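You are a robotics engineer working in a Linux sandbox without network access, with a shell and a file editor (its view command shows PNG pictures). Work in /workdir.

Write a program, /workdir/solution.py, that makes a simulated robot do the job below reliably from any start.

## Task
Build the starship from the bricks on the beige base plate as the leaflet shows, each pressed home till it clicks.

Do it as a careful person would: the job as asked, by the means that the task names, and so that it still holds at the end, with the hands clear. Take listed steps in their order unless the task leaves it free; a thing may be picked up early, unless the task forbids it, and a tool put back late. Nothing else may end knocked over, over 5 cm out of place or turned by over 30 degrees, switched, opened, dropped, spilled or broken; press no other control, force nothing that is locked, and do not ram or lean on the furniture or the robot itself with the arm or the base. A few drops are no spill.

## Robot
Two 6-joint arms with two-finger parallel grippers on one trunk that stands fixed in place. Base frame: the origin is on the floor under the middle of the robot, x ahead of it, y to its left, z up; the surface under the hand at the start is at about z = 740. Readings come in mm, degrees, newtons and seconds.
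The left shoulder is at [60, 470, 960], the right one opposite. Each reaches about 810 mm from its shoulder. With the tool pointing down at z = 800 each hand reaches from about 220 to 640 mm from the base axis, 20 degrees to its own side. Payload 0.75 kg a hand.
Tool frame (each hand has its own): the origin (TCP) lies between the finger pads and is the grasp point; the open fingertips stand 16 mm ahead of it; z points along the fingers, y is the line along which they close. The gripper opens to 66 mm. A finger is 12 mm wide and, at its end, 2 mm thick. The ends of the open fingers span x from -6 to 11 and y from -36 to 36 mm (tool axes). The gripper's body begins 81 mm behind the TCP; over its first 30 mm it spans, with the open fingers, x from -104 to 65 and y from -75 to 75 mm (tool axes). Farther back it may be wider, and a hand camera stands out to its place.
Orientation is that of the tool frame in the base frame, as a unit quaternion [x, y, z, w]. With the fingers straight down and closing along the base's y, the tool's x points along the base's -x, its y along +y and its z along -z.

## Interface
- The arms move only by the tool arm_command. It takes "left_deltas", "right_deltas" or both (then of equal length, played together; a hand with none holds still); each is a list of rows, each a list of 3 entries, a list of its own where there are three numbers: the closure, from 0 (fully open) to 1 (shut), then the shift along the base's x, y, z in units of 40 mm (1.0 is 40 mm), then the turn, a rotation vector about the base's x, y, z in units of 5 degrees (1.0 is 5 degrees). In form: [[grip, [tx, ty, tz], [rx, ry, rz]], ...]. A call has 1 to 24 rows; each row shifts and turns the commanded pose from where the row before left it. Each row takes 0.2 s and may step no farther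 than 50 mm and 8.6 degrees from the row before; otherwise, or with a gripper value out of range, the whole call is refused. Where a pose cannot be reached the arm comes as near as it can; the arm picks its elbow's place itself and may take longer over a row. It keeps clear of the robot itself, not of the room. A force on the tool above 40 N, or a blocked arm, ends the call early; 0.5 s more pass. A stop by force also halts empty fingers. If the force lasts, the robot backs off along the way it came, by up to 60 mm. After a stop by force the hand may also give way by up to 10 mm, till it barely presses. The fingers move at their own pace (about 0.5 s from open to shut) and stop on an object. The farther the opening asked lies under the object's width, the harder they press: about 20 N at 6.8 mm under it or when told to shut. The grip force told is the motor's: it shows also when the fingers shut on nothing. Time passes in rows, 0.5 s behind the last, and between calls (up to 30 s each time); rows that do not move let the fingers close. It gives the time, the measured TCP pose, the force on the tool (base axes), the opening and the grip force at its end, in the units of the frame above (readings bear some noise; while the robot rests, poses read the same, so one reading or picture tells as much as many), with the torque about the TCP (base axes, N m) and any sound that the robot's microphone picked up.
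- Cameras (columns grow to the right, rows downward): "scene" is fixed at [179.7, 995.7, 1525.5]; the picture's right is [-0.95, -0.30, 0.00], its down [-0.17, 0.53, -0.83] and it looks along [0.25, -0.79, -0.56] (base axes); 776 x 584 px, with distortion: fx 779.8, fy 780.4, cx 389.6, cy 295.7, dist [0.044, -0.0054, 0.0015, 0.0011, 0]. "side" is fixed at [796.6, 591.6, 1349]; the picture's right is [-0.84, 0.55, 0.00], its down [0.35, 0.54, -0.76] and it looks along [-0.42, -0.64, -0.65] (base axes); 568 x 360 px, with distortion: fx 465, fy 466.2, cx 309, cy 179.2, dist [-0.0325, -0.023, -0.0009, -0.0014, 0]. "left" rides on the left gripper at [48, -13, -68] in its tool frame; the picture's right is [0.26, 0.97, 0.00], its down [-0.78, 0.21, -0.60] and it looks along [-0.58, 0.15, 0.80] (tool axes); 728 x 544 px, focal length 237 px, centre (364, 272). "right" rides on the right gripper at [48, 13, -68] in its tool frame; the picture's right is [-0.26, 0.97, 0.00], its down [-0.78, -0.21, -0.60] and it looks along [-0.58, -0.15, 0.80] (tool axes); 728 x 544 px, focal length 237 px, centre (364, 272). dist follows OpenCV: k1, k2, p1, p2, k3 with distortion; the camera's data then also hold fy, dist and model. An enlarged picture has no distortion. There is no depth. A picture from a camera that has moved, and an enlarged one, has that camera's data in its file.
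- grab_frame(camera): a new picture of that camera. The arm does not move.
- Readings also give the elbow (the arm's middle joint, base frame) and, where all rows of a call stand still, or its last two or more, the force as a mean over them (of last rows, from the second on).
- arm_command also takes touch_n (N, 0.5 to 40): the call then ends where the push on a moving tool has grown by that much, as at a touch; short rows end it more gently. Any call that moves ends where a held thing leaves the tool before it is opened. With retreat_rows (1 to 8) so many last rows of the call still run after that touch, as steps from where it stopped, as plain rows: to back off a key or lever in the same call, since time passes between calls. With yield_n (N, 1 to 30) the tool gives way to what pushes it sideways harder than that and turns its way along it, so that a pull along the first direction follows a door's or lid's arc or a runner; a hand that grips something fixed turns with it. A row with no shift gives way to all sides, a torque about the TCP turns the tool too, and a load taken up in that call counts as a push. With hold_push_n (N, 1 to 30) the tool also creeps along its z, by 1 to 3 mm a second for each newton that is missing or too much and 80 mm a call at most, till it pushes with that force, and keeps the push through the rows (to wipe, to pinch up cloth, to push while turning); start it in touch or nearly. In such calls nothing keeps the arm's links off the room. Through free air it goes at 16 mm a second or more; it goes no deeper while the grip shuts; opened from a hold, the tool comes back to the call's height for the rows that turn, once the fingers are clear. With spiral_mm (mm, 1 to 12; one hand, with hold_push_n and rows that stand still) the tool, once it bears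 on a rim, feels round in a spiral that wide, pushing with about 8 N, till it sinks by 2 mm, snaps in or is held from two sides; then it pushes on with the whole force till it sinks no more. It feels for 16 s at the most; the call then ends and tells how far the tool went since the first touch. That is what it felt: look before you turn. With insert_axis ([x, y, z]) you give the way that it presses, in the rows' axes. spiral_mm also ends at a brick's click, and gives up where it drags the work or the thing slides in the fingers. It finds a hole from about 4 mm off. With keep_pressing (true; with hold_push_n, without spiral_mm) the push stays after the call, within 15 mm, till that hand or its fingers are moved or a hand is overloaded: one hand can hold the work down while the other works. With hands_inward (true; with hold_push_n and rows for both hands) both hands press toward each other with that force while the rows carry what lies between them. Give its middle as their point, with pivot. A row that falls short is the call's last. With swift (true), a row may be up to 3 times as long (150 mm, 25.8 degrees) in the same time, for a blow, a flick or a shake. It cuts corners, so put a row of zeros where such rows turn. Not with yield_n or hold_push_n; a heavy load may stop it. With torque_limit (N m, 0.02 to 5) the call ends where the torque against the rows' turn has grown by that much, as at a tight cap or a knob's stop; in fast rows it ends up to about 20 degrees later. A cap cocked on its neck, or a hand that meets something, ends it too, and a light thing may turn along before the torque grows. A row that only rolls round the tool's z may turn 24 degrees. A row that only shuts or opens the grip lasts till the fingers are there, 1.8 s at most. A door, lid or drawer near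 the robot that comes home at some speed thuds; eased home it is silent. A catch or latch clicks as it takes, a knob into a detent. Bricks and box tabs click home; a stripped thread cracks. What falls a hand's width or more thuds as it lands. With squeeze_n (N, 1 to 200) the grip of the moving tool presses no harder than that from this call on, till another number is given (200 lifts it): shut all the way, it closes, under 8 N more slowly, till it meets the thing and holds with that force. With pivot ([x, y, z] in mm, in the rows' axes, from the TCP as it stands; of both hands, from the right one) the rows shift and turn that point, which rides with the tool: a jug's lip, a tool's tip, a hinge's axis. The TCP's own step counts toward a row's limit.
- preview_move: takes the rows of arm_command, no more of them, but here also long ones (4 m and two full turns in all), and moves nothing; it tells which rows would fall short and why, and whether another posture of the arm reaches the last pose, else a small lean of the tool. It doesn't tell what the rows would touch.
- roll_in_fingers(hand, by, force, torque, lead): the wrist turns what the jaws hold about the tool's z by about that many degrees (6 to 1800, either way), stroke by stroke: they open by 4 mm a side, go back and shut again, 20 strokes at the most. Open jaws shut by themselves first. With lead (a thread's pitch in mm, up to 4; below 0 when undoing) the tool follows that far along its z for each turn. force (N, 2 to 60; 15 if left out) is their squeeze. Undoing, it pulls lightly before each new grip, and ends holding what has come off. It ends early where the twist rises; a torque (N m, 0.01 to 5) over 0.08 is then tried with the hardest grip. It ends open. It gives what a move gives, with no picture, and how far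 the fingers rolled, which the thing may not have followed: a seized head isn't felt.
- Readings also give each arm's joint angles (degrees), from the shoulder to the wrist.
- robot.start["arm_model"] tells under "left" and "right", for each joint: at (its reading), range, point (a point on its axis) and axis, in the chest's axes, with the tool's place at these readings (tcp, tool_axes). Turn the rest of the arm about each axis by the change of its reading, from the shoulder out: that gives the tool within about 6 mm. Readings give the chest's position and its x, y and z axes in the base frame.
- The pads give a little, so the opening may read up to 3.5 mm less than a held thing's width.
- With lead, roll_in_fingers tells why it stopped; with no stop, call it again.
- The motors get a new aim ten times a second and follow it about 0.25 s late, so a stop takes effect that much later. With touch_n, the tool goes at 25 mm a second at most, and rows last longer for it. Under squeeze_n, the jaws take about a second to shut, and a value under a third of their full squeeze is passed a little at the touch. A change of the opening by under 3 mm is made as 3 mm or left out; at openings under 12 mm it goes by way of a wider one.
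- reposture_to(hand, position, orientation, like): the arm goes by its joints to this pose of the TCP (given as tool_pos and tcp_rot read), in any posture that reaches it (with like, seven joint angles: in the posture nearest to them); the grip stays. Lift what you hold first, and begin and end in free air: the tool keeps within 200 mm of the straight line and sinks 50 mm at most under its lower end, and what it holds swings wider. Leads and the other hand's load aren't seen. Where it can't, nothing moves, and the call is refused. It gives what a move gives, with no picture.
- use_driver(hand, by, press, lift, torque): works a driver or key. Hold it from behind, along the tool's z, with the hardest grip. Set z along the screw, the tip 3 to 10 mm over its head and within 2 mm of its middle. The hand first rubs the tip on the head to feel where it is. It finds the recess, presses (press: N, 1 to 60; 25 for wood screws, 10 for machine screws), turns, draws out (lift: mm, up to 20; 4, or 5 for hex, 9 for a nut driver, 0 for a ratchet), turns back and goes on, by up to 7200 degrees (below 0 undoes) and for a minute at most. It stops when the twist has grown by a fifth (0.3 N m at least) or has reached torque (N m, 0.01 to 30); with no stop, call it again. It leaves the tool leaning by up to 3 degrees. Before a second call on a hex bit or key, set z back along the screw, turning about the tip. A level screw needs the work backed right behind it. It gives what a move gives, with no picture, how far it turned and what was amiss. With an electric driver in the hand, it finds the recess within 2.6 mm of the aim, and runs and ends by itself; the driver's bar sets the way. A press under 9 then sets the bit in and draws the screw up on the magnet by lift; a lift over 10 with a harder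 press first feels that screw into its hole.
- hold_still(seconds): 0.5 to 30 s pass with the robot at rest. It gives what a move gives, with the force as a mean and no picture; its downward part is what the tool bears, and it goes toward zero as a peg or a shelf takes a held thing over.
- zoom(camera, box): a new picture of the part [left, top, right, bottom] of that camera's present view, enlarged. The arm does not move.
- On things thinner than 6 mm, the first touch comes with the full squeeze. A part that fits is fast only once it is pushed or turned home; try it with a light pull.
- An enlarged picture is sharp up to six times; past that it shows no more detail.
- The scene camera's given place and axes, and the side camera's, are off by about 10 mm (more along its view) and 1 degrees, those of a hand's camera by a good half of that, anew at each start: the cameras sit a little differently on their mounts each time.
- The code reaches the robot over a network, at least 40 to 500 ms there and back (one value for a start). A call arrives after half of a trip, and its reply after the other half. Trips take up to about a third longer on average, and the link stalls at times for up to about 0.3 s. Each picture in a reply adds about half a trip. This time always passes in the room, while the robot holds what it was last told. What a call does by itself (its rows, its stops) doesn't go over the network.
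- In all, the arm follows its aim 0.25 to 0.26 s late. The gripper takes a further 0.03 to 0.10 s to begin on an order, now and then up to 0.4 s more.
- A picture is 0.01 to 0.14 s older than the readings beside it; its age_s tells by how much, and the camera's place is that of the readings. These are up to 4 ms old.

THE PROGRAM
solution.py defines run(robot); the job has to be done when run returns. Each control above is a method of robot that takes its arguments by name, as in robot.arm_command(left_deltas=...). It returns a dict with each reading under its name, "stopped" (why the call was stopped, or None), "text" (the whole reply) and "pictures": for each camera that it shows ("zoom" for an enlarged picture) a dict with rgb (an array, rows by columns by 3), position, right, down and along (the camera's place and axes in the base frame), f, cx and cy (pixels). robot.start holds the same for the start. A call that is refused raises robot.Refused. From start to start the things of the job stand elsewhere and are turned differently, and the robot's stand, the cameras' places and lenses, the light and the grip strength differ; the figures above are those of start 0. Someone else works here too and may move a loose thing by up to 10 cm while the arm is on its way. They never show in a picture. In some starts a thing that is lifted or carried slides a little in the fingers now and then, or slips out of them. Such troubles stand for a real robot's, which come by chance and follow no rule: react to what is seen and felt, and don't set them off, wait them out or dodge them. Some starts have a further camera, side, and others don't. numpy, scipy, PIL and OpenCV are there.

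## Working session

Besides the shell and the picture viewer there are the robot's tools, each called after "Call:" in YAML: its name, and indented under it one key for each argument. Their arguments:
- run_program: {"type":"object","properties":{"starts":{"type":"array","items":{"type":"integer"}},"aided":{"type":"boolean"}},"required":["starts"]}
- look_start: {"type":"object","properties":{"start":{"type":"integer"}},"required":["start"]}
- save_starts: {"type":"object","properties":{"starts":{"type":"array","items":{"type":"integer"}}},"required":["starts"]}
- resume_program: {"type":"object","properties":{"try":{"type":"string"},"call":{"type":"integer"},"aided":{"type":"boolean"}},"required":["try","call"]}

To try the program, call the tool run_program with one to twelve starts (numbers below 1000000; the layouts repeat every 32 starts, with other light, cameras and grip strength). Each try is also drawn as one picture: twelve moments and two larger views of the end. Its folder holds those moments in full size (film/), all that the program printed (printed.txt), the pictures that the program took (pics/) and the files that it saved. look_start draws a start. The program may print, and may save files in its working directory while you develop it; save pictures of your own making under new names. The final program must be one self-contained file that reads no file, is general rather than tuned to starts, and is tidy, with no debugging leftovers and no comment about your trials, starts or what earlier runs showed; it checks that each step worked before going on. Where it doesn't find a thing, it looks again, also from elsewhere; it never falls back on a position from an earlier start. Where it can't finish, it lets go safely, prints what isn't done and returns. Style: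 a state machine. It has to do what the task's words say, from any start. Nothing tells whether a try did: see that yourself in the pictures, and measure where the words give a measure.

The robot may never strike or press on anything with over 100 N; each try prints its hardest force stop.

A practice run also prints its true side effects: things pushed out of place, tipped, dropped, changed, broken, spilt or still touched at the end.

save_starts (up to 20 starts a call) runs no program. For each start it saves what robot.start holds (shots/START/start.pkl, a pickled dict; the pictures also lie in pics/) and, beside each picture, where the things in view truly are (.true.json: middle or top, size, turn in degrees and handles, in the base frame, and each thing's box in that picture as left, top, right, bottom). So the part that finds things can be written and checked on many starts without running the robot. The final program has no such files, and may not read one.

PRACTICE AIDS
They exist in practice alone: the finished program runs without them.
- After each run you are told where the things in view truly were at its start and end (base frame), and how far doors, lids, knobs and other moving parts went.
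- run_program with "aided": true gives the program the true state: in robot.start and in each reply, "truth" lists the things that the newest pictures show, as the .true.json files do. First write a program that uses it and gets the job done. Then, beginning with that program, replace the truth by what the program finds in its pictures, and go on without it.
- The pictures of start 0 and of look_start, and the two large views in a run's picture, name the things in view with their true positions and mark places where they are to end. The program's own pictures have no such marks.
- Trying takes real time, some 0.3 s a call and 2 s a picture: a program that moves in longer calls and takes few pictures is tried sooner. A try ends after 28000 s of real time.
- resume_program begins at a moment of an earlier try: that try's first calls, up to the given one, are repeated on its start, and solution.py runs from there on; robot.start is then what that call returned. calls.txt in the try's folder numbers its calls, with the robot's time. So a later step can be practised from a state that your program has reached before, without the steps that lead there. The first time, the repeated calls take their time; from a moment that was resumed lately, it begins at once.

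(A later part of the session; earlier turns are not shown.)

```bash
cd /workdir; cat src/h_build.py | sed -n 331,650p
```

```text
            return self.search
        clutter = cv2.erode(np.uint8(scene.clutter), disc(45 if searches or self.cells is not CELLS else 1)) > 0
        ignored = clutter | scene.taken(4) | chart.filled(apply(scene.plate, PLATE.corners), 8)
        spots = [scene.on_ground(spot) for spot in chart.spots(ignored, 0.05 if searches < 2 else 0.02)[:45]]
        self.spots = [spot for spot in spots if np.linalg.norm(spot - self.nearest_arm(spot).chain.shoulder) < FARTHEST]
        return self.identify

    def identify(self):
        """Finds out what lies at the spots. Those that stay unclear get a close look while a brick is missing."""
        scene, searches = self.scene, self.tries["search"]
        if self.home is None and not searches:
            self.glance(self.spots)
        on_ship = [scene.on_top(apply(scene.plate, part.cell[:3, 3])) for part in scene.built[::-1] if searches]
        for index, spot in enumerate(self.suspects + self.spots + on_ship):
            if (index < len(self.suspects) or scene.missing()) and not scene.explains(spot):
                self.use(self.viewer(spot))
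                self.face(spot, 170, swing=(0, -30, 30)[searches % 3])
                self.note_brick(self.arm.look(around(spot, 50, 50)), spot, 20, leaning=scene.missing())
        if self.home is not None:
            return self.choose
        return self.search if not searches and any(map(scene.surplus, LEAFLET)) else self.lay_out

    def lay_out(self):
        """Chooses which way the ship points on the plate, and where the plate is kept while it is built."""
        self.scene.plate, self.home = self.planner.lay_out()
        return self.choose

    def lost(self):
        """Looks for a brick around the place where it was last."""
        scene, place = self.scene, self.last_place
        if not self.again("lost", 8):
            return self.search
        self.cells, self.suspects = [np.r_[place[:2], BOARD_Z]], []
        if np.linalg.norm((place - scene.plate[:3, 3])[:2]) < 150:
            self.suspects = self.strays()
        self.suspects.append(scene.on_top(place))
        return self.survey

    def search(self):
        """Looks everywhere for what is missing; what is doubtful, and every other time all, is identified afresh."""
        if not self.again("search", 5):
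            return self.finish
        scene = self.scene
        doubtful = [brick for brick in scene.bricks if self.tries["search"] % 2 == 0 or scene.surplus(brick) > 0]
        scene.bricks = [brick for brick in scene.bricks if brick not in doubtful]
        self.cells = CELLS
        self.suspects = self.strays() + sorted((brick.pose[:3, 3] for brick in doubtful), key=lambda place: place[1])
        return self.survey

    # ---- States: taking a brick ----

    def choose(self):
        """Picks the easiest part of the step that is due, unless another brick has to be moved first."""
        scene = self.scene
        left = [part for part in LEAFLET if part not in scene.built]
        if not left or not self.again("choose", 25):
            return self.finish
        options = [(brick, part) for part in left for brick in scene.bricks
                   if part.step == left[0].step and same_kind(brick, part)]
        strays = [brick for brick in scene.bricks if scene.on_plate(brick)]
        if strays:
            options = [option for option in options if strays == [option[0]]] or [(brick, None) for brick in strays]
        plans = [plan for plan in itertools.starmap(self.planner.picking, options) if plan.cost < np.inf]
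        if not plans or scene.surplus(plans[0].brick) > 0 and self.tries["search"] < 1:
            return self.search
        self.plan = min(plans, key=lambda plan: plan.cost + 0.3 * (plan.arm is not self.arm) + 30 * max(0.75 - plan.brick.share, 0))
        if self.plan.cramped and self.again("clear", 3):
            plans = [self.planner.picking(brick, None) for brick in self.planner.in_the_way(self.plan.brick, self.plan.part)]
            self.plan = min([plan for plan in plans if plan.cost < np.inf and not plan.cramped],
                            key=lambda plan: plan.cost, default=self.plan)
        self.tries["inspect"] = 0
        return self.inspect

    def inspect(self):
        """Makes sure of the brick from just above it, and plans the grip anew."""
        plan, place = self.plan, self.plan.brick.pose[:3, 3]
        self.use(plan.arm)
        self.arm.set_opening(min(max(plan.opening, 44.0), FULL_OPENING))
        arrived = self.travel(backed_off(plan.brick.pose @ plan.askew, 32))
        brick = self.note_brick(self.arm.look(around(place, 42, 42)), place, 16, plan.brick)
        if brick is None or not arrived:
            plan.brick.failed.append(plan.brick.pose @ plan.askew)
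        if brick is None:
            return self.lost
        if not same_kind(brick, plan.brick) or self.scene.on_plate(brick) != self.scene.on_plate(plan.brick):
            return self.choose
        self.plan = self.planner.picking(brick, plan.part, self.arm, 1 + 12 * self.tries["inspect"])
        if self.plan.cost == np.inf or self.plan.cramped > plan.cramped and self.again("cramped", 2):
            return self.choose
        change = difference(brick.pose @ self.plan.askew, plan.brick.pose @ plan.askew)
        if self.plan.arm is self.arm and np.linalg.norm(change[3:]) < 20:
            return self.grasp
        return self.inspect if self.again("inspect", 3) else self.choose

    def grasp(self):
        """Closes gently, and firmly only on the brick's faces: one that is caught by its edges would shoot away."""
        plan, arm, brick = self.plan, self.arm, self.plan.brick
        seen = shifted(brick.pose, self.correction)
        arm.glide(backed_off(seen @ plan.askew, 28), pause=0)
        arm.move_fingers(min(plan.opening, FULL_OPENING))
        for height in (13.0, 1.0):
            if not arm.glide(backed_off(seen @ plan.askew, height), stride=5):
                return self.missed
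            fit = fit_brick(arm.look(apply(seen, 1.6 * brick.shape.corners)).unmasked(), brick, seen, arm.fingers())
            if fit.share < 0.4:
                return self.missed
            seen = pose(seen[:3, :3], fit.pose[:3, 3])
        arm.settle(seen @ plan.askew, TIPS, np.array([2.0, 2.0, 0.9, 3, 3, 5]), rounds=5)
        arm.move_fingers(0.0, squeeze_n=GENTLE)
        if abs(arm.opening - np.ptp(brick.shape.extremes @ plan.held[:3, 1])) < 2:
            arm.move_fingers(0.0, squeeze_n=FIRM)
        if arm.opening < 7:
            return self.missed
        self.held, self.correction = inverse(plan.held), inverse(arm.tool) @ seen
        self.scene.bricks.remove(brick)
        arm.loaded, self.on_studs = True, self.scene.on_plate(brick) and brick.pose[2, 2] > 0.99
        return self.weigh

    def missed(self):
        plan = self.plan
        plan.brick.failed.append(plan.brick.pose @ plan.askew)
        self.let_go(plan.opening)
        return self.note_released()

    def weigh(self):
        """Lifts the brick and sees how it sits in the fingers."""
        arm, taken_at = self.arm, self.arm.tool
        if self.on_studs:
            self.pry()
            if self.lifts_plate():
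                return self.missed
        arm.glide_through([shifted(arm.tool, Z * 6), shifted(taken_at, Z * 28)], stride=7)
        if not self.measure_hold([self.held, self.correction]):
            arm.glide(taken_at, stride=7)
            return self.missed
        self.tries["approach"] = self.tries["tamp"] = 0
        return self.decide

    def decide(self):
        """Whether the brick can be pressed on as it sits in the fingers, or had better be put down first."""
        plan, arm = self.plan, self.arm
        if plan.part is None or arm.reading("grip_force") < 2 * GENTLE:
            return self.set_down
        cost, self.cell = (column[0] for column in self.planner.placing(arm, inverse(self.held)[None], plan.part))
        if cost > SET_DOWN and cost >= self.planner.setting_down(arm, plan.brick, self.held, plan.part)[0]:
            return self.set_down
        return self.approach

    def set_down(self):
        """Puts the brick on a free spot, turned so that it is easier to take from there."""
        arm, brick = self.arm, self.plan.brick
        target = self.planner.setting_down(arm, brick, self.held, self.plan.part)[1]
        if not self.travel(shifted(target, Z * 14)) and self.again("set down", 3):
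            brick.failed.append(target)
            return self.set_down
        arm.glide(shifted(target, -Z), stride=4, learn=False)
        self.let_go(arm.opening + 12)
        brick.pose = self.scene.fallen(brick)
        return self.note_released()

    def dropped(self):
        """The brick has left the fingers: it is looked for below them."""
        self.last_place = apply(self.arm.tool, self.held[:3, 3])
        self.let_go(RELEASE_OPENING)
        return self.lost

    # ---- States: pressing it on ----

    def approach(self):
        """Brings the brick over its place and finds the plate beneath it."""
        held, corners = self.held, self.planner.low_corners(self.arm, self.held, self.plan.part, self.cell)
        self.corner, self.touched_at = corners[self.tries["approach"] // 2 % len(corners)], None
        if not self.again("approach", 6):
            return self.regrip
        self.travel(self.over_cell(26, 2.0))
        if not self.watch(wide=True):
            return self.regrip if self.find_plate() is None else self.decide
        slid = np.linalg.norm(difference(self.held, held) / (1, 1, 1, 3, 3, 3))
        return self.land if slid < 1.5 else self.decide

    def regrip(self):
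        """The brick doesn't go on with this grip, so another will be preferred."""
        self.planner.failed.append(self.scene.plate @ self.cell @ inverse(self.held))
        return self.set_down

    def land(self):
        """Comes down leaning, so that the low corner dips between the studs a little outside its place."""
        arm, self.on_studs, self.tries["hook"] = self.arm, True, 0
        clear = 1.1 + 1.6 * np.abs(self.scene.away_from_neighbour(self.plan.part) @ self.cell[:3, :2])
        arm.glide(self.over_cell(8, clear), stride=4)
        arm.glide_through([self.over_cell(4, clear), self.over_cell(-1.2, np.minimum(clear, 1.4))], stride=2.7, learn=False)
        return self.hook if self.watch() else self.lift_off

    def hook(self):
        """Draws the low corner in against its stud; if it hasn't dipped, it is first moved over the gap."""
        pivot = pivot_of(self.plan.brick.shape, self.corner)
        offset = self.seat.offset(pivot)
        outward, dipped = offset[:2] * self.corner, offset[2] < DIPPED
        if dipped and np.abs(outward + 0.05).max() < 0.45 + 0.13 * self.tries["hook"]:
            return self.level
        if offset[2] > 4.5 or np.abs(outward).max() > 4.5 or not self.again("hook", 5):
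            return self.lift_off
        goal = np.minimum(outward, 0) - 0.9 if dipped and outward.min() > -0.6 else 0.9
        self.arm.slide(apply(self.held, pivot), (self.scene.plate @ self.cell)[:3, :2] @ ((goal - outward) * self.corner))
        return self.hook if self.watch() else self.lift_off

    def level(self):
        """Rights the brick about its low corner under a light load, and twists it if the studs don't enter."""
        arm, shape = self.arm, self.plan.brick.shape
        arm.glide_through([self.over_cell(-3.0, -0.5, lean) for lean in np.linspace(1, 0, 7)], learn=False)
        for twists_left in (2, 1, 0):
            if not self.watch():
                return self.lift_off
            if self.seat.misfit(ENGAGED) < 0.45 and abs(self.seat.yaw) < 1.3 and self.seat.height < 1.5:
                return self.press
            if self.clicked and self.seat.misfit(0.5) < 1.5:
                return self.release
            if self.seat.misfit(STUD_HEIGHT) > 1.1 or self.seat.height > 3:
                break
            if twists_left:
                arm.wiggle(apply(self.held, BOTTOM), Z * (6 - 0.7 * shape.length), -Z * self.seat.yaw)
        return self.press if self.seat.misfit(ENGAGED) < 1.0 and self.seat.height < 3 else self.lift_off

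    def press(self):
        """Bears down on the brick till it clicks, is well on its studs, or slides in the fingers."""
        arm, held, point = self.arm, self.held, apply(self.held, BOTTOM)
        for force in (15, 21):
            if self.clicked or not arm.push(force, point) or self.clicked or not self.watch():
                break
            if self.seat.height > 1.3 and (force > 15 or self.seat.misfit(STUD_HEIGHT) > 0.6):
                arm.push(2, point)
                return self.lift_off
            if np.linalg.norm(difference(self.held, held)[:3]) > 1.0 or self.seat.height < 0.8 < self.plan.brick.shape.length - 2:
                break
        arm.push(2, point)
        return self.release

    def lift_off(self):
        """Takes the brick up for another try, unless it turns out that the studs have entered it."""
        return self.release if self.lifts_plate() else self.decide

    def release(self):
        """Lets go; if the plate has wandered, it is first slid back by the brick, in a grip too light to pry."""
        arm, scene = self.arm, self.scene
        drift = difference(self.home, scene.plate) * (1, 1, 0, 0, 0, 1)
        if max(np.linalg.norm(drift[:2]) / 12, abs(drift[5]) / 7) > (1 if self.cell[2, 3] < HEIGHT else 2):
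            on_hand = inverse(arm.tool) @ scene.plate
            arm.move_fingers(0.0, squeeze_n=GENTLE)
            arm.glide(nudged(scene.plate, drift + (0, 0, 1.5, 0, 0, 0)) @ inverse(on_hand), stride=3, learn=False)
            scene.plate = arm.tool @ on_hand
        self.let_go(RELEASE_OPENING + 2 * (self.plan.brick.shape.form == "round"))
        return self.verify

    def verify(self):
        """A part is done when it has clicked and is seen in its place."""
        scene, brick = self.scene, self.plan.brick
        picture = self.arm.look(apply(scene.plate, PLATE_CORNERS))
        if not (self.track(picture.without([apply(brick.pose, brick.shape.extremes)], 1.0), scene.plate)
                and self.seen_in_place(picture)):
            picture = self.find_plate()
            if picture is None:
                return self.finish
            if not self.seen_in_place(picture):
                return self.note_released()
        return self.accept if self.clicked and (self.tries["tamp"] or not self.unsure) else self.tamp

    def tamp(self):
        """Presses on the brick with the fingertips, rocking them; after a pop, also on the parts around it."""
        arm, scene = self.arm, self.scene
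        ways = self.planner.tampings(arm, self.plan.part, self.cell, scene.built if self.sounds["pop"] else [])
        if not self.again("tamp", len(ways)):
            return self.accept if self.sounds["click"] or self.seat.misfit(0) < 0.45 else self.note_released()
        tool, point, forces = ways[self.tries["tamp"] - 1]
        step = arm.miss(scene.plate @ tool, point)
        if np.linalg.norm(step[:3]) > 60 or np.linalg.norm(step[3:]) > 25:
            self.travel(shifted(scene.plate @ tool, Z * 34))
            self.track(arm.look(apply(scene.plate, PLATE_CORNERS)), scene.plate)
        target, clicks = scene.plate @ tool, self.sounds["click"]
        arm.move_fingers(TAMP_OPENING)
        arm.glide_through([shifted(target, Z * 20), shifted(target, Z * 7)], stride=8)
        arm.settle(shifted(target, Z * 5), point, np.array([1.2, 1.2, 2.5, 3, 3, 5]), rounds=4)
        arm.glide(shifted(target, -Z * 2.5), stride=3, learn=False)
        for force in forces:
            if not arm.push(force, point) or self.sounds["click"] > clicks:
                break
            if not arm.wiggle(point, 5 * np.cross(target[:3, 1], Z)) or self.sounds["click"] > clicks:
                break
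        arm.push(0, point, pause=0)
        arm.glide(shifted(target, Z * 20), stride=12, learn=False, pause=0)
        arm.set_opening(44.0)
        self.travel(backed_off(scene.plate @ self.cell @ inverse(self.held), 40))
        return self.verify

    def accept(self):
        self.scene.built.append(self.plan.part)
        self.unsure |= not self.clicked
        for record in (self.sounds, self.tries, self.planner.failed):
            record.clear()
        return self.choose

    def recover(self):
        """A move was refused or a picture made no sense: what is held is put down, and the table is looked over."""
        self.arm.aim_guessed = True
        if self.arm.loaded:
            return self.missed if self.on_studs else self.set_down
        if self.tries["recover"] > 3:
            return self.finish
        return self.calibrate_arms if self.home is None else self.search

    def finish(self):
        """Takes the hands away."""
        self.park()


def run(robot):
    Builder(robot).run()
```

```bash
cd /workdir; awk -F'[][]' '$2>=94 && $2<=136' runs/037_start39/log.txt | cut -c1-260
```

```text
[94]    id 94 [371.  47. 754.] white 2x3 slope 0.81 [-0.8 -4.8  0.2] down [-0. -0. -1.] 1.3s
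[94] LAY_OUT t=189 
[94]    home [0. 0. 0. 0. 0. 0.] cost 3.1 missing []
[94] HARD 19 [('red 2x2 slope', [627.0, 18.0, 748.0], 69, False), ('blue 2x2 slope', [640.0, 220.0, 744.0], 43, False)]
[94] INSPECT t=189 red 2x2 slope for None at [627.  18. 748.]: left cost 68.9 tilt 44 heading -47 twist 14 opening 23
[96]    id 96 [627.  18. 748.] red 2x2 slope 0.82 [ 0.2 -0.1  0.9] down [-1. -0.  0.] 1.7s
[96] GRASP t=196 red 2x2 slope for None at [629.  17. 748.]: left cost 75.6 tilt 45 heading -32 twist 29 opening 27 corr [-1.2  1.   0.9]
[102]    settle True 0 [ 0.7 -0.2 -0.2 -0.3 -0.2  0.2]
[103]    close 6 9.0 7.7 t=208.2 width 11.3 axis [0. 0. 1.]
[105]    hold False 0.82 [0. 0. 0. 0. 0. 0.] y -0.85 w 8.7 7.3
[106] MISSED t=212 
[109]    id 109 [630.  21. 748.] red 2x2 slope 0.82 [-2.8 -1.   0.2] down [-1. -0.  0.] 1.6s
[109] HARD 19 [('blue 2x2 slope', [640.0, 220.0, 744.0], 43, False), ('red 2x2 slope', [627.0, 20.0, 748.0], 76, False)]
[109] INSPECT t=216 red 2x2 slope for None at [627.  20. 748.]: left cost 76.0 tilt 44 heading -46 twist 0 opening 20
[111]    id 111 [627.  20. 748.] red 2x2 slope 0.84 [-0.   0.3  0.7] down [-1. -0.  0.] 1.5s
[111] GRASP t=222 red 2x2 slope for None at [628.  20. 748.]: left cost 78.0 tilt 44 heading -47 twist 0 opening 20 corr [-0.8  0.7  0.7]
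[119]    settle True 2 [ 0.  -1.  -0.6 -0.3 -0.4 -0.4]
[120]    close 6 2.5 9.1 t=234.8 width 11.3 axis [0. 0. 1.]
[120] MISSED t=234 
[123]    id 123 [628.  20. 748.] red 2x2 slope 0.84 [-0.5 -3.2  1.2] down [-0.7  0.   0.7] 4.4s
[123] HARD 19 [('blue 2x2 slope', [640.0, 220.0, 744.0], 43, False), ('red 2x2 slope', [628.0, 16.0, 749.0], 170, True)]
[123] INSPECT t=238 red 2x2 slope for None at [628.  16. 749.]: left cost 169.8! tilt 39 heading 1 twist 37 opening 31
[125]    id 125 [628.  16. 749.] red 2x2 slope 0.94 [0.4 1.  0.6] down [-0.7 -0.   0.7] 1.4s
[125] GRASP t=247 red 2x2 slope for None at [629.  17. 749.]: left cost 173.2! tilt 40 heading 1 twist 37 opening 31 corr [-0.8  0.4  0.6]
[131]    settle True 0 [ 0.6 -0.7 -0.4 -0.1 -0.2 -0. ]
[132]    close 6 3.0 10.6 t=258.6 width 11.3 axis [0. 0. 1.]
[132] MISSED t=258 
[135]    id 135 [629.  17. 749.] red 2x2 slope 0.87 [ 7.6  7.8 -4.9] down [0.6 0.  0.8] 1.4s
[135] HARD 19 [('blue 2x2 slope', [640.0, 220.0, 744.0], 43, False)]
[135] INSPECT t=262 blue 2x2 slope for None at [640. 220. 744.]: left cost 42.6 tilt 29 heading -62 twist 15 opening 28
```

```bash
cd /workdir/dev; grep -n zoom ../runs/037_start39/calls.txt | awk -F: '{print $2}' | awk '$1>=94 && $1<=136 {printf "%s ", $1}'; echo; sed -n 1,60p see.py
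```

```text
94 96 100 102 105 109 111 115 117 123 125 129 131 135 
"""see.py RUN_START n1 n2 ... : pictures of a run with the fits drawn in"""
from env import *
def parts_of(m): return [(PLATE,np.eye(4))]+[(LEAFLET[k].shape,LEAFLET[k].cell) for k in m['before']['built']]
def overlay(m,plain=False):
    p=picture_of(m); im=np.clip(p.rgb[...,::-1],0,255).astype(np.uint8).copy()
    if plain: return im
    if 'plate' in m: draw(p,parts_of(m),m['plate'],im,(255,255,0))
    if 'fit' in m: draw(p.unmasked(),[(SHAPES[m['before']['brick'][1]],np.eye(4))],m['fit'],im)
    if m.get('found'): draw(p,[(SHAPES[m['found'][1]],np.eye(4))],m['found'][2],im)
    if 'spot' in m: cv2.circle(im,tuple(np.int32(p.project(m['spot']))),4,(0,255,255),1)
    return im
def metas(name): return {m['n']:m for m in run_pics('/workdir/runs/'+name)}
if __name__=='__main__':
    ims=[];L=[]; plain='-p' in sys.argv; cols=3; scale=0.66
    for a in sys.argv[1:]:
        if a.startswith('-c'): cols=int(a[2:]); scale=min(1,2/cols)
        elif a=='-p': pass
        elif '_' in a: M=metas(a); run=a
        else: m=M[int(a)]; ims.append(overlay(m,plain)); L.append('%s %s %s'%(run.split('start')[1],a,m['tag']))
    mont(ims,'/tmp/v.png',cols,scale,L)
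```

```bash
cd /workdir/dev; python3 see.py -c4 037_start39 94 96 100 102 105 109 111 115 117 123 125 129 131 135; echo ok
```

```text
ok
```

View /tmp/v.png

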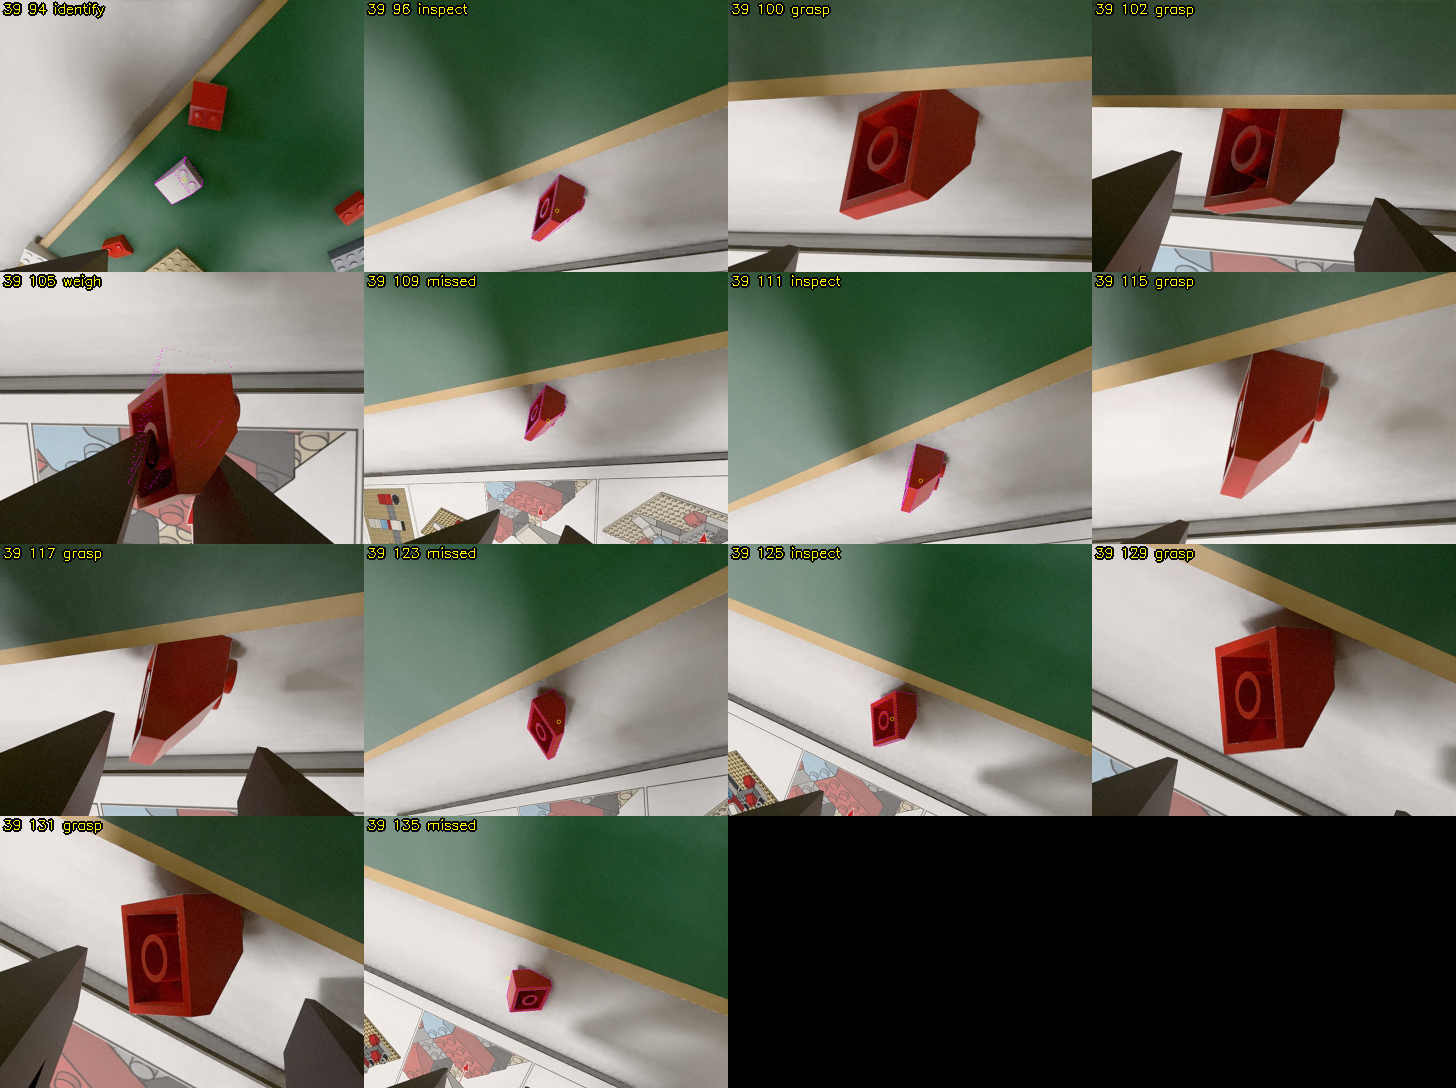

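```bash
cd /workdir; for d in runs/*_start{7,39,71,103}; do [ -f $d/log.txt ] || continue; echo "== $d"; python3 dev/summ.py $(basename $d) | grep -E "red 2x2S|FINISH|grip" | cut -c1-170; done
```

```text
== runs/009_start7
== 009_start7 grip []
== runs/012_start7
== 012_start7 grip []
== runs/016_start7
== 016_start7 grip []
== runs/024_start7
== 024_start7 grip []
== runs/025_start7
== 025_start7 grip ['21.4']
== runs/026_start7
== 026_start7 grip ['22.0']
== runs/027_start7
== 027_start7 grip ['21.1']
 238 t 444 FINISH 
== runs/037_start39
== 037_start39 grip ['24.8']
  96 t 196 red 2x2S        No l c75.6 t45  tw29 (nohold) MISSED HARD
 111 t 222 red 2x2S        No l c78.0 t44   MISSED HARD
 125 t 247 red 2x2S        No l c173.2! t40  tw37  MISSED HARD
 242 t 458 FINISH 
== runs/037_start71
== 037_start71 grip ['22.9']
 153 t 343 red 2x2S        No l c140.5! t50  tw14  MISSED HARD
 166 t 362 red 2x2S        No l c158.5! t49  tw14  MISSED HARD
 178 t 381 red 2x2S        No l c171.1! t50   MISSED HARD
 254 t 487 FINISH 
== runs/036_start103
== 036_start103 grip ['32.6']
```

```bash
cd /workdir; awk -F'[][]' '$2>=108 && $2<=194' runs/037_start71/log.txt | cut -c1-220 | grep -v "^\[1[12][0-9]\]    \(hold\|settle\)" | head -60; cat src/b_shapes.py
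```

```text
[108]    id 108 [374.  47. 754.] white 2x3 slope 0.77 [-2.  -3.8  0.7] down [-0. -0. -1.] 1.2s
[108] LAY_OUT t=226 
[108]    home [0. 0. 0. 0. 0. 0.] cost 3.2 missing []
[108] HARD 19 [('red 2x2 slope', [629.0, 19.0, 748.0], 70, False), ('blue 2x2 slope', [641.0, 221.0, 744.0], 43, False)]
[108] INSPECT t=226 red 2x2 slope for None at [629.  19. 748.]: left cost 69.5 tilt 44 heading -46 twist 14 opening 23
[110]    id 110 [629.  19. 748.] red 2x2 slope 0.84 [ 0.2 -0.8  1.4] down [-1. -0.  0.] 1.5s
[110] HARD 19 [('blue 2x2 slope', [641.0, 221.0, 744.0], 43, False), ('red 2x2 slope', [630.0, 17.0, 748.0], 140, True)]
[110] INSPECT t=232 dark grey 2x4 for None at [485.  42. 754.]: left cost 10.9 tilt 19 heading 7 twist 0 opening 24
[112]    id 112 [485.  42. 754.] none 3.8s
[112] LOST t=240 
[116]    find_plate True [-0.2  0.2 -0.2 -0.1 -0.  -0. ]
[116] SURVEY t=253 [ 0.4  0.2 -0.6  0.6 -1.3  2.3] [-0.   0.3 -0.2 -1.8  1.1  2.1]
[120] IDENTIFY t=262 
[122]      travel miss [ 0.6 -1.3 -7.5 -0.2  0.2 -0.2] joints [48. 36. 75.  2. 56. -4.]
[123]    id 123 [422. -47. 758.] none 3.9s
[125]    id 125 [460. -77. 758.] none 3.9s
[127]    id 127 [464. -85. 758.] none 4.0s
[129]    id 129 [448. -94. 758.] none 3.9s
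[133]    id 133 [485.  42. 754.] dark grey 2x4 0.60 [0.2 0.8 0.3] down [ 0. -0. -1.] 4.2s
[133] HARD 19 [('blue 2x2 slope', [641.0, 221.0, 744.0], 43, False), ('red 2x2 slope', [630.0, 17.0, 748.0], 140, True)]
[133] INSPECT t=301 dark grey 2x4 for None at [485.  43. 754.]: left cost 11.0 tilt 14 heading -81 twist 0 opening 40
[135]    id 135 [485.  43. 754.] dark grey 2x4 0.69 [-0.2 -0.2  0.4] down [-0.  0. -1.] 4.5s
[135] GRASP t=310 dark grey 2x4 for None at [485.  43. 754.]: left cost 11.0 tilt 15 heading -82 twist 0 opening 40 corr [-0.1  0.2  0.4]
[142]    settle True 1 [-0.4 -0.9  0.5 -0.4 -0.2  0.1]
[143]    close 6 31.3 5.8 t=322.9 width 31.8 axis [1. 0. 0.]
[144]    close 200 30.9 22.3 t=324.0 width 31.8 axis [1. 0. 0.]
[146]    hold True 0.67 [-0.3  0.2  1.8 -1.1 -0.2 -0.4] y 0.22 w 30.9 22.9
[146] SET_DOWN t=326 
[146]    setting_down 8.4 [430.  63. 773.] tilt 10 heading -75
[151]    id 151 [431.  64. 754.] dark grey 2x4 0.60 [-0.4  0.2  0.5] down [-0. -0. -1.] 4.2s
[151] HARD 19 [('blue 2x2 slope', [641.0, 221.0, 744.0], 43, False), ('red 2x2 slope', [630.0, 17.0, 748.0], 140, True)]
[151] INSPECT t=334 red 2x2 slope for None at [630.  17. 748.]: left cost 140.5! tilt 50 heading -47 twist 14 opening 23
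[153]    id 153 [630.  17. 748.] red 2x2 slope 0.83 [-1.1  1.4  1.3] down [-1. -0.  0.] 1.4s
[153] GRASP t=343 red 2x2 slope for None at [630.  17. 748.]: left cost 140.5! tilt 50 heading -47 twist 14 opening 23 corr [-1.5  1.3  1.3]
[160]    settle True 1 [ 0.9 -1.3  0.5 -0.8 -0.2  0.4]
[161]    close 6 3.1 5.4 t=353.5 width 11.3 axis [0. 0. 1.]
[161] MISSED t=353 
[164]    id 164 [630.  17. 748.] red 2x2 slope 0.90 [-2.3 -8.4  0.7] down [-1. -0.  0.] 1.4s
[164] HARD 19 [('blue 2x2 slope', [641.0, 221.0, 744.0], 43, False), ('red 2x2 slope', [629.0, 8.0, 748.0], 159, True)]
[164] INSPECT t=356 red 2x2 slope for None at [629.   8. 748.]: left cost 159.0! tilt 50 heading -33 twist 14 opening 23
[166]    id 166 [629.   8. 748.] red 2x2 slope 0.80 [-0.4  1.7  0.8] down [-1. -0.  0.] 1.6s
[166] GRASP t=362 red 2x2 slope for None at [629.   9. 748.]: left cost 158.5! tilt 49 heading -32 twist 14 opening 23 corr [-1.1  0.5  0.8]
[172]    settle True 0 [ 0.3  0.4 -0.4 -0.1 -0.3  0.2]
[173]    close 6 6.1 7.5 t=372.8 width 11.3 axis [0. 0. 1.]
[173] MISSED t=372 
[176]    id 176 [629.   9. 748.] red 2x2 slope 0.77 [ 0.1 -0.9  0. ] down [-1. -0.  0.] 1.5s
[176] HARD 19 [('blue 2x2 slope', [641.0, 221.0, 744.0], 43, False), ('red 2x2 slope', [630.0, 9.0, 748.0], 171, True)]
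[176] INSPECT t=376 red 2x2 slope for None at [630.   9. 748.]: left cost 170.5! tilt 50 heading -36 twist 0 opening 20
[178]    id 178 [630.   9. 748.] red 2x2 slope 0.85 [-0.1  0.1  0.3] down [-1. -0.  0.] 1.6s
[178] GRASP t=381 red 2x2 slope for None at [630.   8. 748.]: left cost 171.1! tilt 50 heading -36 twist 0 opening 20 corr [-0.4  0.2  0.3]
[189]    settle False 5 [ 2.1 -2.6  0.  -1.1 -1.4 -0.4]
[190]    close 6 3.1 10.6 t=395.5 width 11.3 axis [0. 0. 1.]
[190] MISSED t=395 
[193]    id 193 [630.   8. 748.] red 2x2 slope 0.84 [-3.8 -6.   0.3] down [-1. -0.  0.] 1.2s
[193] HARD 19 [('blue 2x2 slope', [641.0, 221.0, 744.0], 43, False)]
[193] INSPECT t=398 blue 2x2 slope for None at [641. 221. 744.]: left cost 42.6 tilt 29 heading -62 twist 15 opening 28

# ---------------------------------------------------------------------------
# Shapes: the edges that a camera can see of a brick, the plate or a finger
# ---------------------------------------------------------------------------

PITCH, HEIGHT, STUD_RADIUS, STUD_HEIGHT = 8.0, 9.6, 2.35, 1.7
PLATE_STUDS, PLATE_THICKNESS = 14, 3.2
WALL, LIP, PLAY = 1.55, 3.2, 0.1


class Solid:
    """A convex body with studs on top, and points along its edges."""

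    def __init__(self, corners, studs=(), smooth=False, spacing=1.0):
        self.corners = np.array(corners, float)
        self.low, self.high = self.corners.min(0), self.corners.max(0)
        self.studs = np.array(studs, float).reshape(-1, 2)
        self.smooth = smooth
        hull = ConvexHull(self.corners)
        self.planes = np.unique(hull.equations.round(6), axis=0)
        self.rows = []
        for s, (simplex, around) in enumerate(zip(hull.simplices, hull.neighbors)):
            for k, other in enumerate(around):
                first, second = hull.equations[[s, other], :3]
                if other > s and first @ second < 0.97:
                    self.add_line(*self.corners[np.delete(simplex, k)], first, second, spacing)
        top = self.high[2]
        for x, y in self.studs:
            self.add_circle((x, y, top + STUD_HEIGHT), STUD_RADIUS, Z)
            self.add_circle((x, y, top), STUD_RADIUS, Z, hollow=True)
        self.gather()

    def add_line(self, a, b, first, second, spacing=1.0, detail=False):
        a, b = np.array(a, float), np.array(b, float)
        length = np.linalg.norm(b - a)
        count = max(1, round(length / spacing))
        for t in (np.arange(count) + 0.5) / count:
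            self.rows.append([*(a + t * (b - a)), *(b - a) / length, *first, *second, length / count, False, detail])

    def add_circle(self, middle, radius, facing, hollow=False, walled=True, count=12):
        for a in np.arange(count) * 2 * np.pi / count:
            out = np.array([np.cos(a), np.sin(a), 0])
            self.rows.append([*(middle + radius * out), -out[1], out[0], 0, *facing, *(out if walled else facing),
                              2 * np.pi * radius / count, hollow, True])

    def gather(self):
        rows = np.array(self.rows, float)
        self.points, self.tangents, self.first, self.second = (rows[:, k:k + 3] for k in (0, 3, 6, 9))
        self.lengths, self.hollow, self.detail = rows[:, 12], rows[:, 13] > 0, rows[:, 14] > 0

    def hides(self, eye, points, margin=0.0):
        """Which of the points lie behind this body, seen from the eye (all in its own frame)."""
        normals, offsets = self.planes[:, :3], self.planes[:, 3] - margin
        at_point, at_eye = points @ normals.T + offsets + 0.05, normals @ eye + offsets + 0.05
        crossing = at_point / np.where(np.abs(at_point - at_eye) < 1e-9, 1e-9, at_point - at_eye)
        enter = np.where(at_point > at_eye, crossing, 0).max(1).clip(min=0)
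        leave = np.where(at_point <= at_eye, crossing, 1).min(1).clip(max=1)
        return enter < leave

    def faces_met(self, eye, rays):
        """The normal of the face that each ray from the eye meets first."""
        normals, rates = self.planes[:, :3], rays @ self.planes[:, :3].T
        entries = -(normals @ eye + self.planes[:, 3]) / np.minimum(rates, -1e-9)
        return normals[np.where(rates < 0, entries, -np.inf).argmax(1)]

    def contains(self, points, margin=0.0):
        return (points @ self.planes[:, :3].T + self.planes[:, 3]).max(-1) < margin

    def studs_hide(self, eye, points):
        """Which of the points lie behind one of the studs."""
        hidden = np.zeros(len(points), bool)
        if not 0 < len(self.studs) <= 12:
            return hidden
        rays = eye - points
        rise = np.where(np.abs(rays[:, 2]) < 1e-6, 1e-6, rays[:, 2])
        for height in (0.5, 1.1, STUD_HEIGHT - 0.05):
            t = (self.high[2] + height - points[:, 2]) / rise
            spots = points[:, None, :2] + (t[:, None] * rays[:, :2])[:, None] - self.studs
            hidden |= (t > 0) & ((spots ** 2).sum(2).min(1) < (STUD_RADIUS - 0.1) ** 2)
        return hidden

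    def edges(self, eye):
        """Points, tangents, weights and 'is a detail' of the edges that face the eye (in the body's frame)."""
        rays = unit(eye - self.points)
        a, b = (self.first * rays).sum(1), (self.second * rays).sum(1)
        seen = np.where(self.hollow, np.minimum(a, b) > 0.15, np.maximum(a, b) > 0.03)
        seen[seen] = ~(self.hides(eye, self.points[seen]) | self.studs_hide(eye, self.points[seen]))
        far_rim_of_stud = self.detail & (b < 0) & (a > 0.3)
        weights = self.lengths * np.linalg.norm(np.cross(self.tangents, rays), axis=1)
        weights *= np.where(far_rim_of_stud, 0.4, 1.0)
        found = self.points[seen], self.tangents[seen], weights[seen], self.detail[seen]
        reach = np.linalg.norm(eye[:2])
        if not self.smooth or reach < 2 * self.high[0]:
            return found
        angles = np.arctan2(eye[1], eye[0]) + np.array([-1, 1]) * np.arccos(self.high[0] / reach)
        flanks = np.array([[self.high[0] * np.cos(t), self.high[0] * np.sin(t), z]
                           for t in angles for z in np.linspace(self.low[2] + 0.6, self.high[2] - 0.6, 8)])
        extra = flanks, np.tile(Z, (16, 1)), np.full(16, 1.2 * reach / np.linalg.norm(eye)), np.zeros(16, bool)
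        return tuple(np.concatenate(pair) for pair in zip(found, extra))


def box_corners(low, high):
    return np.array(list(itertools.product(*zip(low, high))), float)


def stud_grid(along, across):
    return [((i - (along - 1) / 2) * PITCH, (j - (across - 1) / 2) * PITCH)
            for i in range(along) for j in range(across)]


def complete(shape):
    """Adds the hull around a solid and its studs, and a sparse set of points on its edges."""
    top = shape.high[2] + STUD_HEIGHT
    caps = [(x + STUD_RADIUS * np.cos(a), y + STUD_RADIUS * np.sin(a), top)
            for x, y in shape.studs for a in np.arange(8) * np.pi / 4]
    hull = ConvexHull(np.vstack([shape.corners, caps]))
    shape.extremes, shape.outer = hull.points[hull.vertices], np.unique(hull.equations.round(6), axis=0)
    shape.outline = np.vstack([shape.extremes, shape.points[~shape.detail]])
    return shape


def brick_shape(name, length, form):
    """A brick two studs wide. Its origin is the middle of its body; a slope falls toward +x."""
    x, y, z = length * PITCH / 2 - PLAY, PITCH - PLAY, HEIGHT / 2
    studs = stud_grid(length, 2)
    if form == "round":
        ring = np.arange(40) * np.pi / 20
        corners = [(y * np.cos(a), y * np.sin(a), h) for a in ring for h in (-z, z)]
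    elif form == "slope":
        profile = [(-x, -z), (x, -z), (x, LIP - z), (PITCH - x - PLAY, z), (-x, z)]
        corners, studs = [(u, v, w) for u, w in profile for v in (-y, y)], studs[:2]
    else:
        corners = box_corners((-x, -y, -z), (x, y, z))
    shape = Solid(corners, studs, smooth=form == "round")
    if form == "round":
        shape.add_circle((0, 0, -z), y - WALL, -Z, walled=False, count=32)
    else:
        inner = np.array([(1, 1), (-1, 1), (-1, -1), (1, -1)]) * (x - WALL, y - WALL)
        for a, b in zip(inner, np.roll(inner, 1, axis=0)):
            shape.add_line((*a, -z), (*b, -z), -Z, -Z, detail=True)
    for (u, _), radius in itertools.product(stud_grid(length - 1, 1), (3.25, STUD_RADIUS)):
        shape.add_circle((u, 0, -z), radius, -Z, walled=False)
    shape.gather()
    shape.name, shape.form, shape.length = name, form, length
    shape.symmetry = 1 if form == "slope" else 4 if length == 2 else 2
    shape.middle = X * (1.0 - length) * (form == "slope")
    shape.mass_centre = shape.middle + Z * (0.5 if form == "slope" else 1.7)
    return complete(shape)


SHAPES = {name: brick_shape(name, length, form) for name, length, form in (
    ("2x2", 2, "box"), ("2x3", 3, "box"), ("2x4", 4, "box"), ("2x6", 6, "box"),
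    ("2x2 slope", 2, "slope"), ("2x3 slope", 3, "slope"), ("round", 2, "round"))}
PLATE_HALF = PLATE_STUDS * PITCH / 2 - PLAY
PLATE = complete(Solid(box_corners((-PLATE_HALF, -PLATE_HALF, -PLATE_THICKNESS), (PLATE_HALF, PLATE_HALF, 0)),
                       stud_grid(PLATE_STUDS, PLATE_STUDS)))
```

```bash
cd /workdir; cat dev/lean1.py; cat src/d_arm.py | sed -n 1,215p
```

```text
from env import *
start=pickle.load(open('/workdir/shots/6/start.pkl','rb'))
class R: start=start
arms=[Arm(R,s,Counter()) for s in ('left','right')]
def scene_of(run,n):
    sc=Scene(); sc.board,sc.rim,sc.clutter,sc.ground,sc.board_corners=pickle.load(open(f'/workdir/runs/{run}/scene.pkl','rb'))
    st=[m for m in pickle.load(open(f'/workdir/runs/{run}/pics.pkl','rb')) if m['n']>=n][0]['before']
    sc.plate=st['plate']; sc.bricks=[Brick(c,SHAPES[n],p) for c,n,p in st['bricks']]; sc.built=[LEAFLET[k] for k in st['built']]; return sc
def tilt_of(T): return np.degrees(np.arctan2(-T[2, 0], -T[2, 2]))
def show(p):
    T=p.brick.pose@p.askew; return '%s %.1f%s tilt %d head %d roll %d turn %d open %d tips z %s'%(p.arm.side,p.cost,'!'*int(p.cramped),tilt_of(T),heading_of(-T[:3,0]),np.degrees(np.arcsin(T[2,1])),np.linalg.norm(difference(p.held,p.askew)[3:]),p.opening,[apply(T,finger_corners(p.opening,s)[:4])[:,2].min().round(1) for s in (-1,1)])
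if __name__=='__main__':
    sc=scene_of('032_start44',1352); pl=Planner(sc,arms); b=sc.bricks[0]; print(b.pose, sc.board_corners)
    for RAISE in (0,0.03,0.06,0.1):
        t=time.time(); print(RAISE,show(pl.picking(b,LEAFLET[-1])),time.time()-t)

# ---------------------------------------------------------------------------
# The arms
# ---------------------------------------------------------------------------

FULL_OPENING = 66.0
TIP = 16.0                  # the fingers end this far ahead of the TCP
TIP_X = (-2.17, 7.82)       # and span this part of the tool's x
TIP_CORNERS = np.array([[x, 0, TIP] for x in TIP_X])
TIPS = TIP_CORNERS.mean(0)
MAX_STRETCH = 590.0         # from shoulder to wrist
STIFFNESS = np.array([1.6, 4.6, 4.0, 0.6, 1.5, 0.5])        # of each joint, N m a degree
JITTER = np.array([0.09, 0.17, 0.22, 0.13, 0.22, 0.2])      # degrees by which a joint that moves misses
DRIFT = np.array([0.03, 0.02, 0.1, 0.07, 0.15, 0.1])        # and by which one that should stand moves


def finger_corners(opening, side, length=38.0):
    """The wedge at the end of one finger, in the tool frame: four corners at the tip, then four farther back."""
    return np.array([(x, side * (opening / 2 + y), TIP - back)
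                     for back in (0.0, length)
                     for x in (TIP_X[0] - 0.358 * back, TIP_X[1] + 0.195 * back)
                     for y in (0.099 * back, 1.61 + 0.45 * back)])


def finger_outline(opening, side):
    """A finger with those of its edges that the hand camera sees."""
    corners = finger_corners(opening, side)
    finger = Solid(corners)
    finger.rows = []
    for a, b, part in ((0, 2, 1.0), (2, 3, 1.0), (0, 4, 1.0), (3, 7, 1.0), (2, 6, 0.6)):
        finger.add_line(corners[a], corners[a] + part * (corners[b] - corners[a]), X, X)
    finger.gather()
    return finger


def hand_points():
    """Points on the underside of the shut hand, in the tool frame, and which way each moves as it opens."""
    rows = []
    for side, back in itertools.product((-1, 1), (0, 2, 4, 6.5, 9, 12, 16, 21, 27, 34, 42, 52, 65, 80)):
        corners = finger_corners(0.0, side, back)[4:]
        rows += [(*point, side) for point in np.linspace(corners[:2], corners[2:], 5).reshape(-1, 3)]
    body = itertools.product(np.linspace(-104, 65, 7), np.linspace(-75, 75, 7), [-81])
    camera = itertools.product([66], np.linspace(-38, 38, 7), [-55])
    spur = itertools.product([-135], np.linspace(-30, 30, 5), [-100, -140])
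    rows += [(*point, 0) for point in (*body, *camera, *spur)]
    return np.array(rows)[:, :3], np.array(rows)[:, 3]


HAND, HAND_OPENS = hand_points()
HAND_MARGINS = np.where(HAND[:, 2] > -30, 0.9, 8.0)           # the room that each point needs below it
BULGES = np.array([(x, side * y, z) for side in (-1, 1)       # the robot keeps these points of the hand
                   for x, y, z in ((16, 5, 13), (2, 43, -45), (24, 41, -78), (-135, 30, -100))])
TRUNK_EDGE = np.array([208.0, 832.0])                         # ahead of or above this edge (x, z) of its body


def excess(value, free, limit, spare=0.0):
    """A cost that is 0 up to 'free', grows to 1 at the limit, soars over a spare share beyond it, and then is endless."""
    share = np.maximum((value - free) / (limit - free), 0)
    return np.where(share > 1 + spare, np.inf, share ** 2 + 20 * np.maximum(share - 1, 0))


class Dropped(Exception):
    """The fingers have lost what they held."""


class Chain:
    """The kinematics of one arm."""
    MOVING = [0, 1, 3, 4, 5, 6]

    def __init__(self, start, side):
        model, chest = start["arm_model"][side], pose(np.transpose(start["chest axes"]), start["chest position"])
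        self.rest, self.range = (np.array(model[key])[self.MOVING] for key in ("at", "range"))
        self.points = apply(chest, model["point"])[self.MOVING]
        self.axes = unit(np.array(model["axis"])[self.MOVING] @ chest[:3, :3].T)
        self.home = chest @ pose(Rotation.from_matrix(np.transpose(model["tool_axes"])).as_matrix(), model["tcp"])
        self.shoulder = self.points[1]
        self.wrist = apply(inverse(self.home), self.points[4])
        self.upper, self.fore = np.linalg.norm(self.points[[2, 4]] - self.points[[1, 2]], axis=1)
        self.home_bends = self.bends(self.home)[0]
        self.senses = np.sign([self.bends(self.tool(self.rest + step))[0] - self.home_bends for step in np.eye(6)]).diagonal()

    def forward(self, joints):
        """The tool's pose, and its step (mm, degrees) for a degree of each joint."""
        moved, axes, points = np.eye(4), [], []
        for axis, point, angle in zip(self.axes, self.points, joints - self.rest):
            axes.append(moved[:3, :3] @ axis)
            points.append(apply(moved, point))
            rotation = turn(axis * angle)
            moved = moved @ pose(rotation, point - rotation @ point)
        tool = moved @ self.home
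        return tool, np.c_[np.radians(np.cross(axes, tool[:3, 3] - points)), axes].T

    def tool(self, joints):
        return self.forward(joints)[0]

    def solve(self, target, seed=None):
        """Joint angles for a pose of the tool."""
        joints = self.joints_of(self.bends(target)[0]) if seed is None else np.array(seed, float)
        for _ in range(30):
            tool, rates = self.forward(joints)
            error = difference(target, tool)
            if np.abs(error).max() < 1e-3:
                break
            step = np.linalg.solve(rates.T @ rates + 1e-4 * np.eye(6), rates.T @ error)
            joints += step * min(1.0, 15 / np.abs(step).max())
        return joints

    def joints_of(self, bends):
        return self.rest + self.senses * (bends - self.home_bends)

    def bends(self, tools):
        """For poses of the tool: the six angles of the arm's posture, and the distance from shoulder to wrist."""
        reach = tools[..., :3, :3] @ self.wrist + tools[..., :3, 3] - self.shoulder
        stretch, out, left = np.linalg.norm(reach, axis=-1), unit(reach), unit(np.cross(Z, reach))
        at_shoulder, at_wrist = (np.arccos(((a * a + stretch ** 2 - b * b) / (2 * a * stretch)).clip(-1, 0.99))
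                                 for a, b in ((self.upper, self.fore), (self.fore, self.upper)))
        forearm = np.cos(at_wrist)[..., None] * out - np.sin(at_wrist)[..., None] * np.cross(out, left)
        hinge = unit(np.cross(forearm, tools[..., :3, 2]))
        angles = (np.arctan2(out[..., 1], out[..., 0]), np.arcsin(out[..., 2]) + at_shoulder, at_shoulder + at_wrist,
                  np.arctan2(dot(hinge, np.cross(forearm, left)), dot(hinge, left)),
                  np.arccos(dot(forearm, tools[..., :3, 2]).clip(-1, 1)),
                  np.arctan2(dot(hinge, tools[..., :3, 0]), dot(hinge, tools[..., :3, 1])))
        return np.degrees(np.stack(angles, -1)), stretch

    def strain(self, tools):
        """For poses of the tool: how awkward each is for the arm; endless where it is out of reach."""
        angles, stretch = self.bends(tools)
        twist, bend, roll = np.abs(np.moveaxis(angles[..., 3:], -1, 0))
        beyond = (np.abs(self.joints_of(angles) - self.range.mean(1)) - np.ptp(self.range, axis=1) / 2).max(-1)
        gap = (tools[..., [0, 2], :3] @ BULGES.T + (tools[..., [0, 2], 3] - TRUNK_EDGE)[..., None]).max(-2).min(-1)
        return (2.5 * excess(stretch, 550, MAX_STRETCH, 0.2) + 4 * excess(-stretch, -330, -190)
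                + 4 * excess(beyond, -20, -6, 0.3) + 4 * excess(twist, 25, 105) + 4 * excess(-bend, -35, -15, 0.3)
                + 3 * excess(roll, 30, 150) + 5 * excess(-gap, -40, -16))

    def bearing(self, point):
        return heading_of(point[:2] - self.shoulder[:2])


class Slack:
    """How far each joint trails its aim: a sag, and a band of friction to either side of it."""
    PRIOR = np.array([[0, -1.1, -0.6, 0, 0, 0], [0.1, 0.85, 0.35, 0.15, 0.2, 0.15]]).T

    def __init__(self):
        self.state = self.PRIOR.copy()
        self.spread = np.array([np.diag([s * s, 0.1 * s * s]) for s in self.state[:, 1]])

    def lead(self, directions):
        return self.state[:, 0] + self.state[:, 1] * directions

    def learn(self, directions, trail, travel):
        """Takes in how far the joints trail after they were asked to go in these directions."""
        self.spread[:, 0, 0] += self.PRIOR[:, 1] ** 2 * min(0.002 + 0.003 * travel, 0.2)
        for k in np.flatnonzero(directions):
            row = np.array([1.0, directions[k]])
            gain = self.spread[k] @ row / (row @ self.spread[k] @ row + JITTER[k] ** 2)
            self.state[k] += gain * np.clip(trail[k] - row @ self.state[k], -0.7, 0.7)
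            self.spread[k] -= np.outer(gain, row @ self.spread[k])
        self.state[:, 1] = self.state[:, 1].clip(0.3 * self.PRIOR[:, 1], 2 * self.PRIOR[:, 1])


def camera_pose(data):
    axes = np.transpose([data["right"], data["down"], data["along"]])
    return pose(Rotation.from_matrix(axes).as_matrix(), data["position"])


class Arm:
    """One arm with its hand and camera. Poses are true ones: the readings, corrected by the calibration."""

    def __init__(self, robot, side, sounds):
        self.robot, self.side, self.sounds = robot, side, sounds
        self.sign = 1 if side == "left" else -1
        self.chain, self.slack = Chain(robot.start, side), Slack()
        self.offsets, self.grip, self.loaded = np.zeros(6), 0.0, False
        self.note(robot.start)
        self.aim, self.aim_guessed = self.joints.copy(), False
        lens = robot.start["pictures"][side]
        self.told_mount = inverse(self.chain.tool(self.joints)) @ camera_pose(lens)
        self.mount = self.told_mount.copy()
        self.lens = Picture(lens["rgb"], lens["f"], (lens["cx"], lens["cy"]), None)

    def note(self, reply):
        """Takes over the readings of a reply."""
        self.reply = reply
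        joints = np.array(self.reading("joint angles"))[Chain.MOVING]
        tool, rates = self.chain.forward(joints)
        told = pose(Rotation.from_quat(self.reading("tcp_rot")).as_matrix(), self.reading("tool_pos"))
        self.joints = joints + np.linalg.solve(rates.T @ rates + np.eye(6), rates.T @ difference(told, tool))
        self.opening = self.reading("grip_width")
        self.sounds.update({sound: str(reply.get("heard")).count(sound) for sound in ("click", "pop")})

    def reading(self, name):
        return self.reply[f"{self.side}_{name}"]

    @property
    def tool(self):
        return self.chain.tool(self.joints + self.offsets)

    def joints_for(self, target, seed=None):
        return self.chain.solve(target, None if seed is None else seed + self.offsets) - self.offsets

    def set_opening(self, opening):
        self.grip = float(np.clip(1 - opening / FULL_OPENING, 0, 1))

    def send(self, steps, **options):
        """Plays steps (mm, degrees) as rows. Tells whether all of them ran."""
        rows = [[self.grip, (step[:3] / 40).tolist(), (step[3:] / 5).tolist()] for step in np.array(steps, float)]
        for first in range(0, len(rows), 24):
            self.note(self.robot.arm_command(**{f"{self.side}_deltas": rows[first:first + 24]}, **options))
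            cut_short = self.reply["stopped"] or "out of reach" in self.reply["text"]
            if cut_short:
                self.aim, self.aim_guessed = self.joints + self.slack.lead(0), True
            if self.loaded and self.opening < 5:
                self.loaded = False
                raise Dropped
            if cut_short:
```

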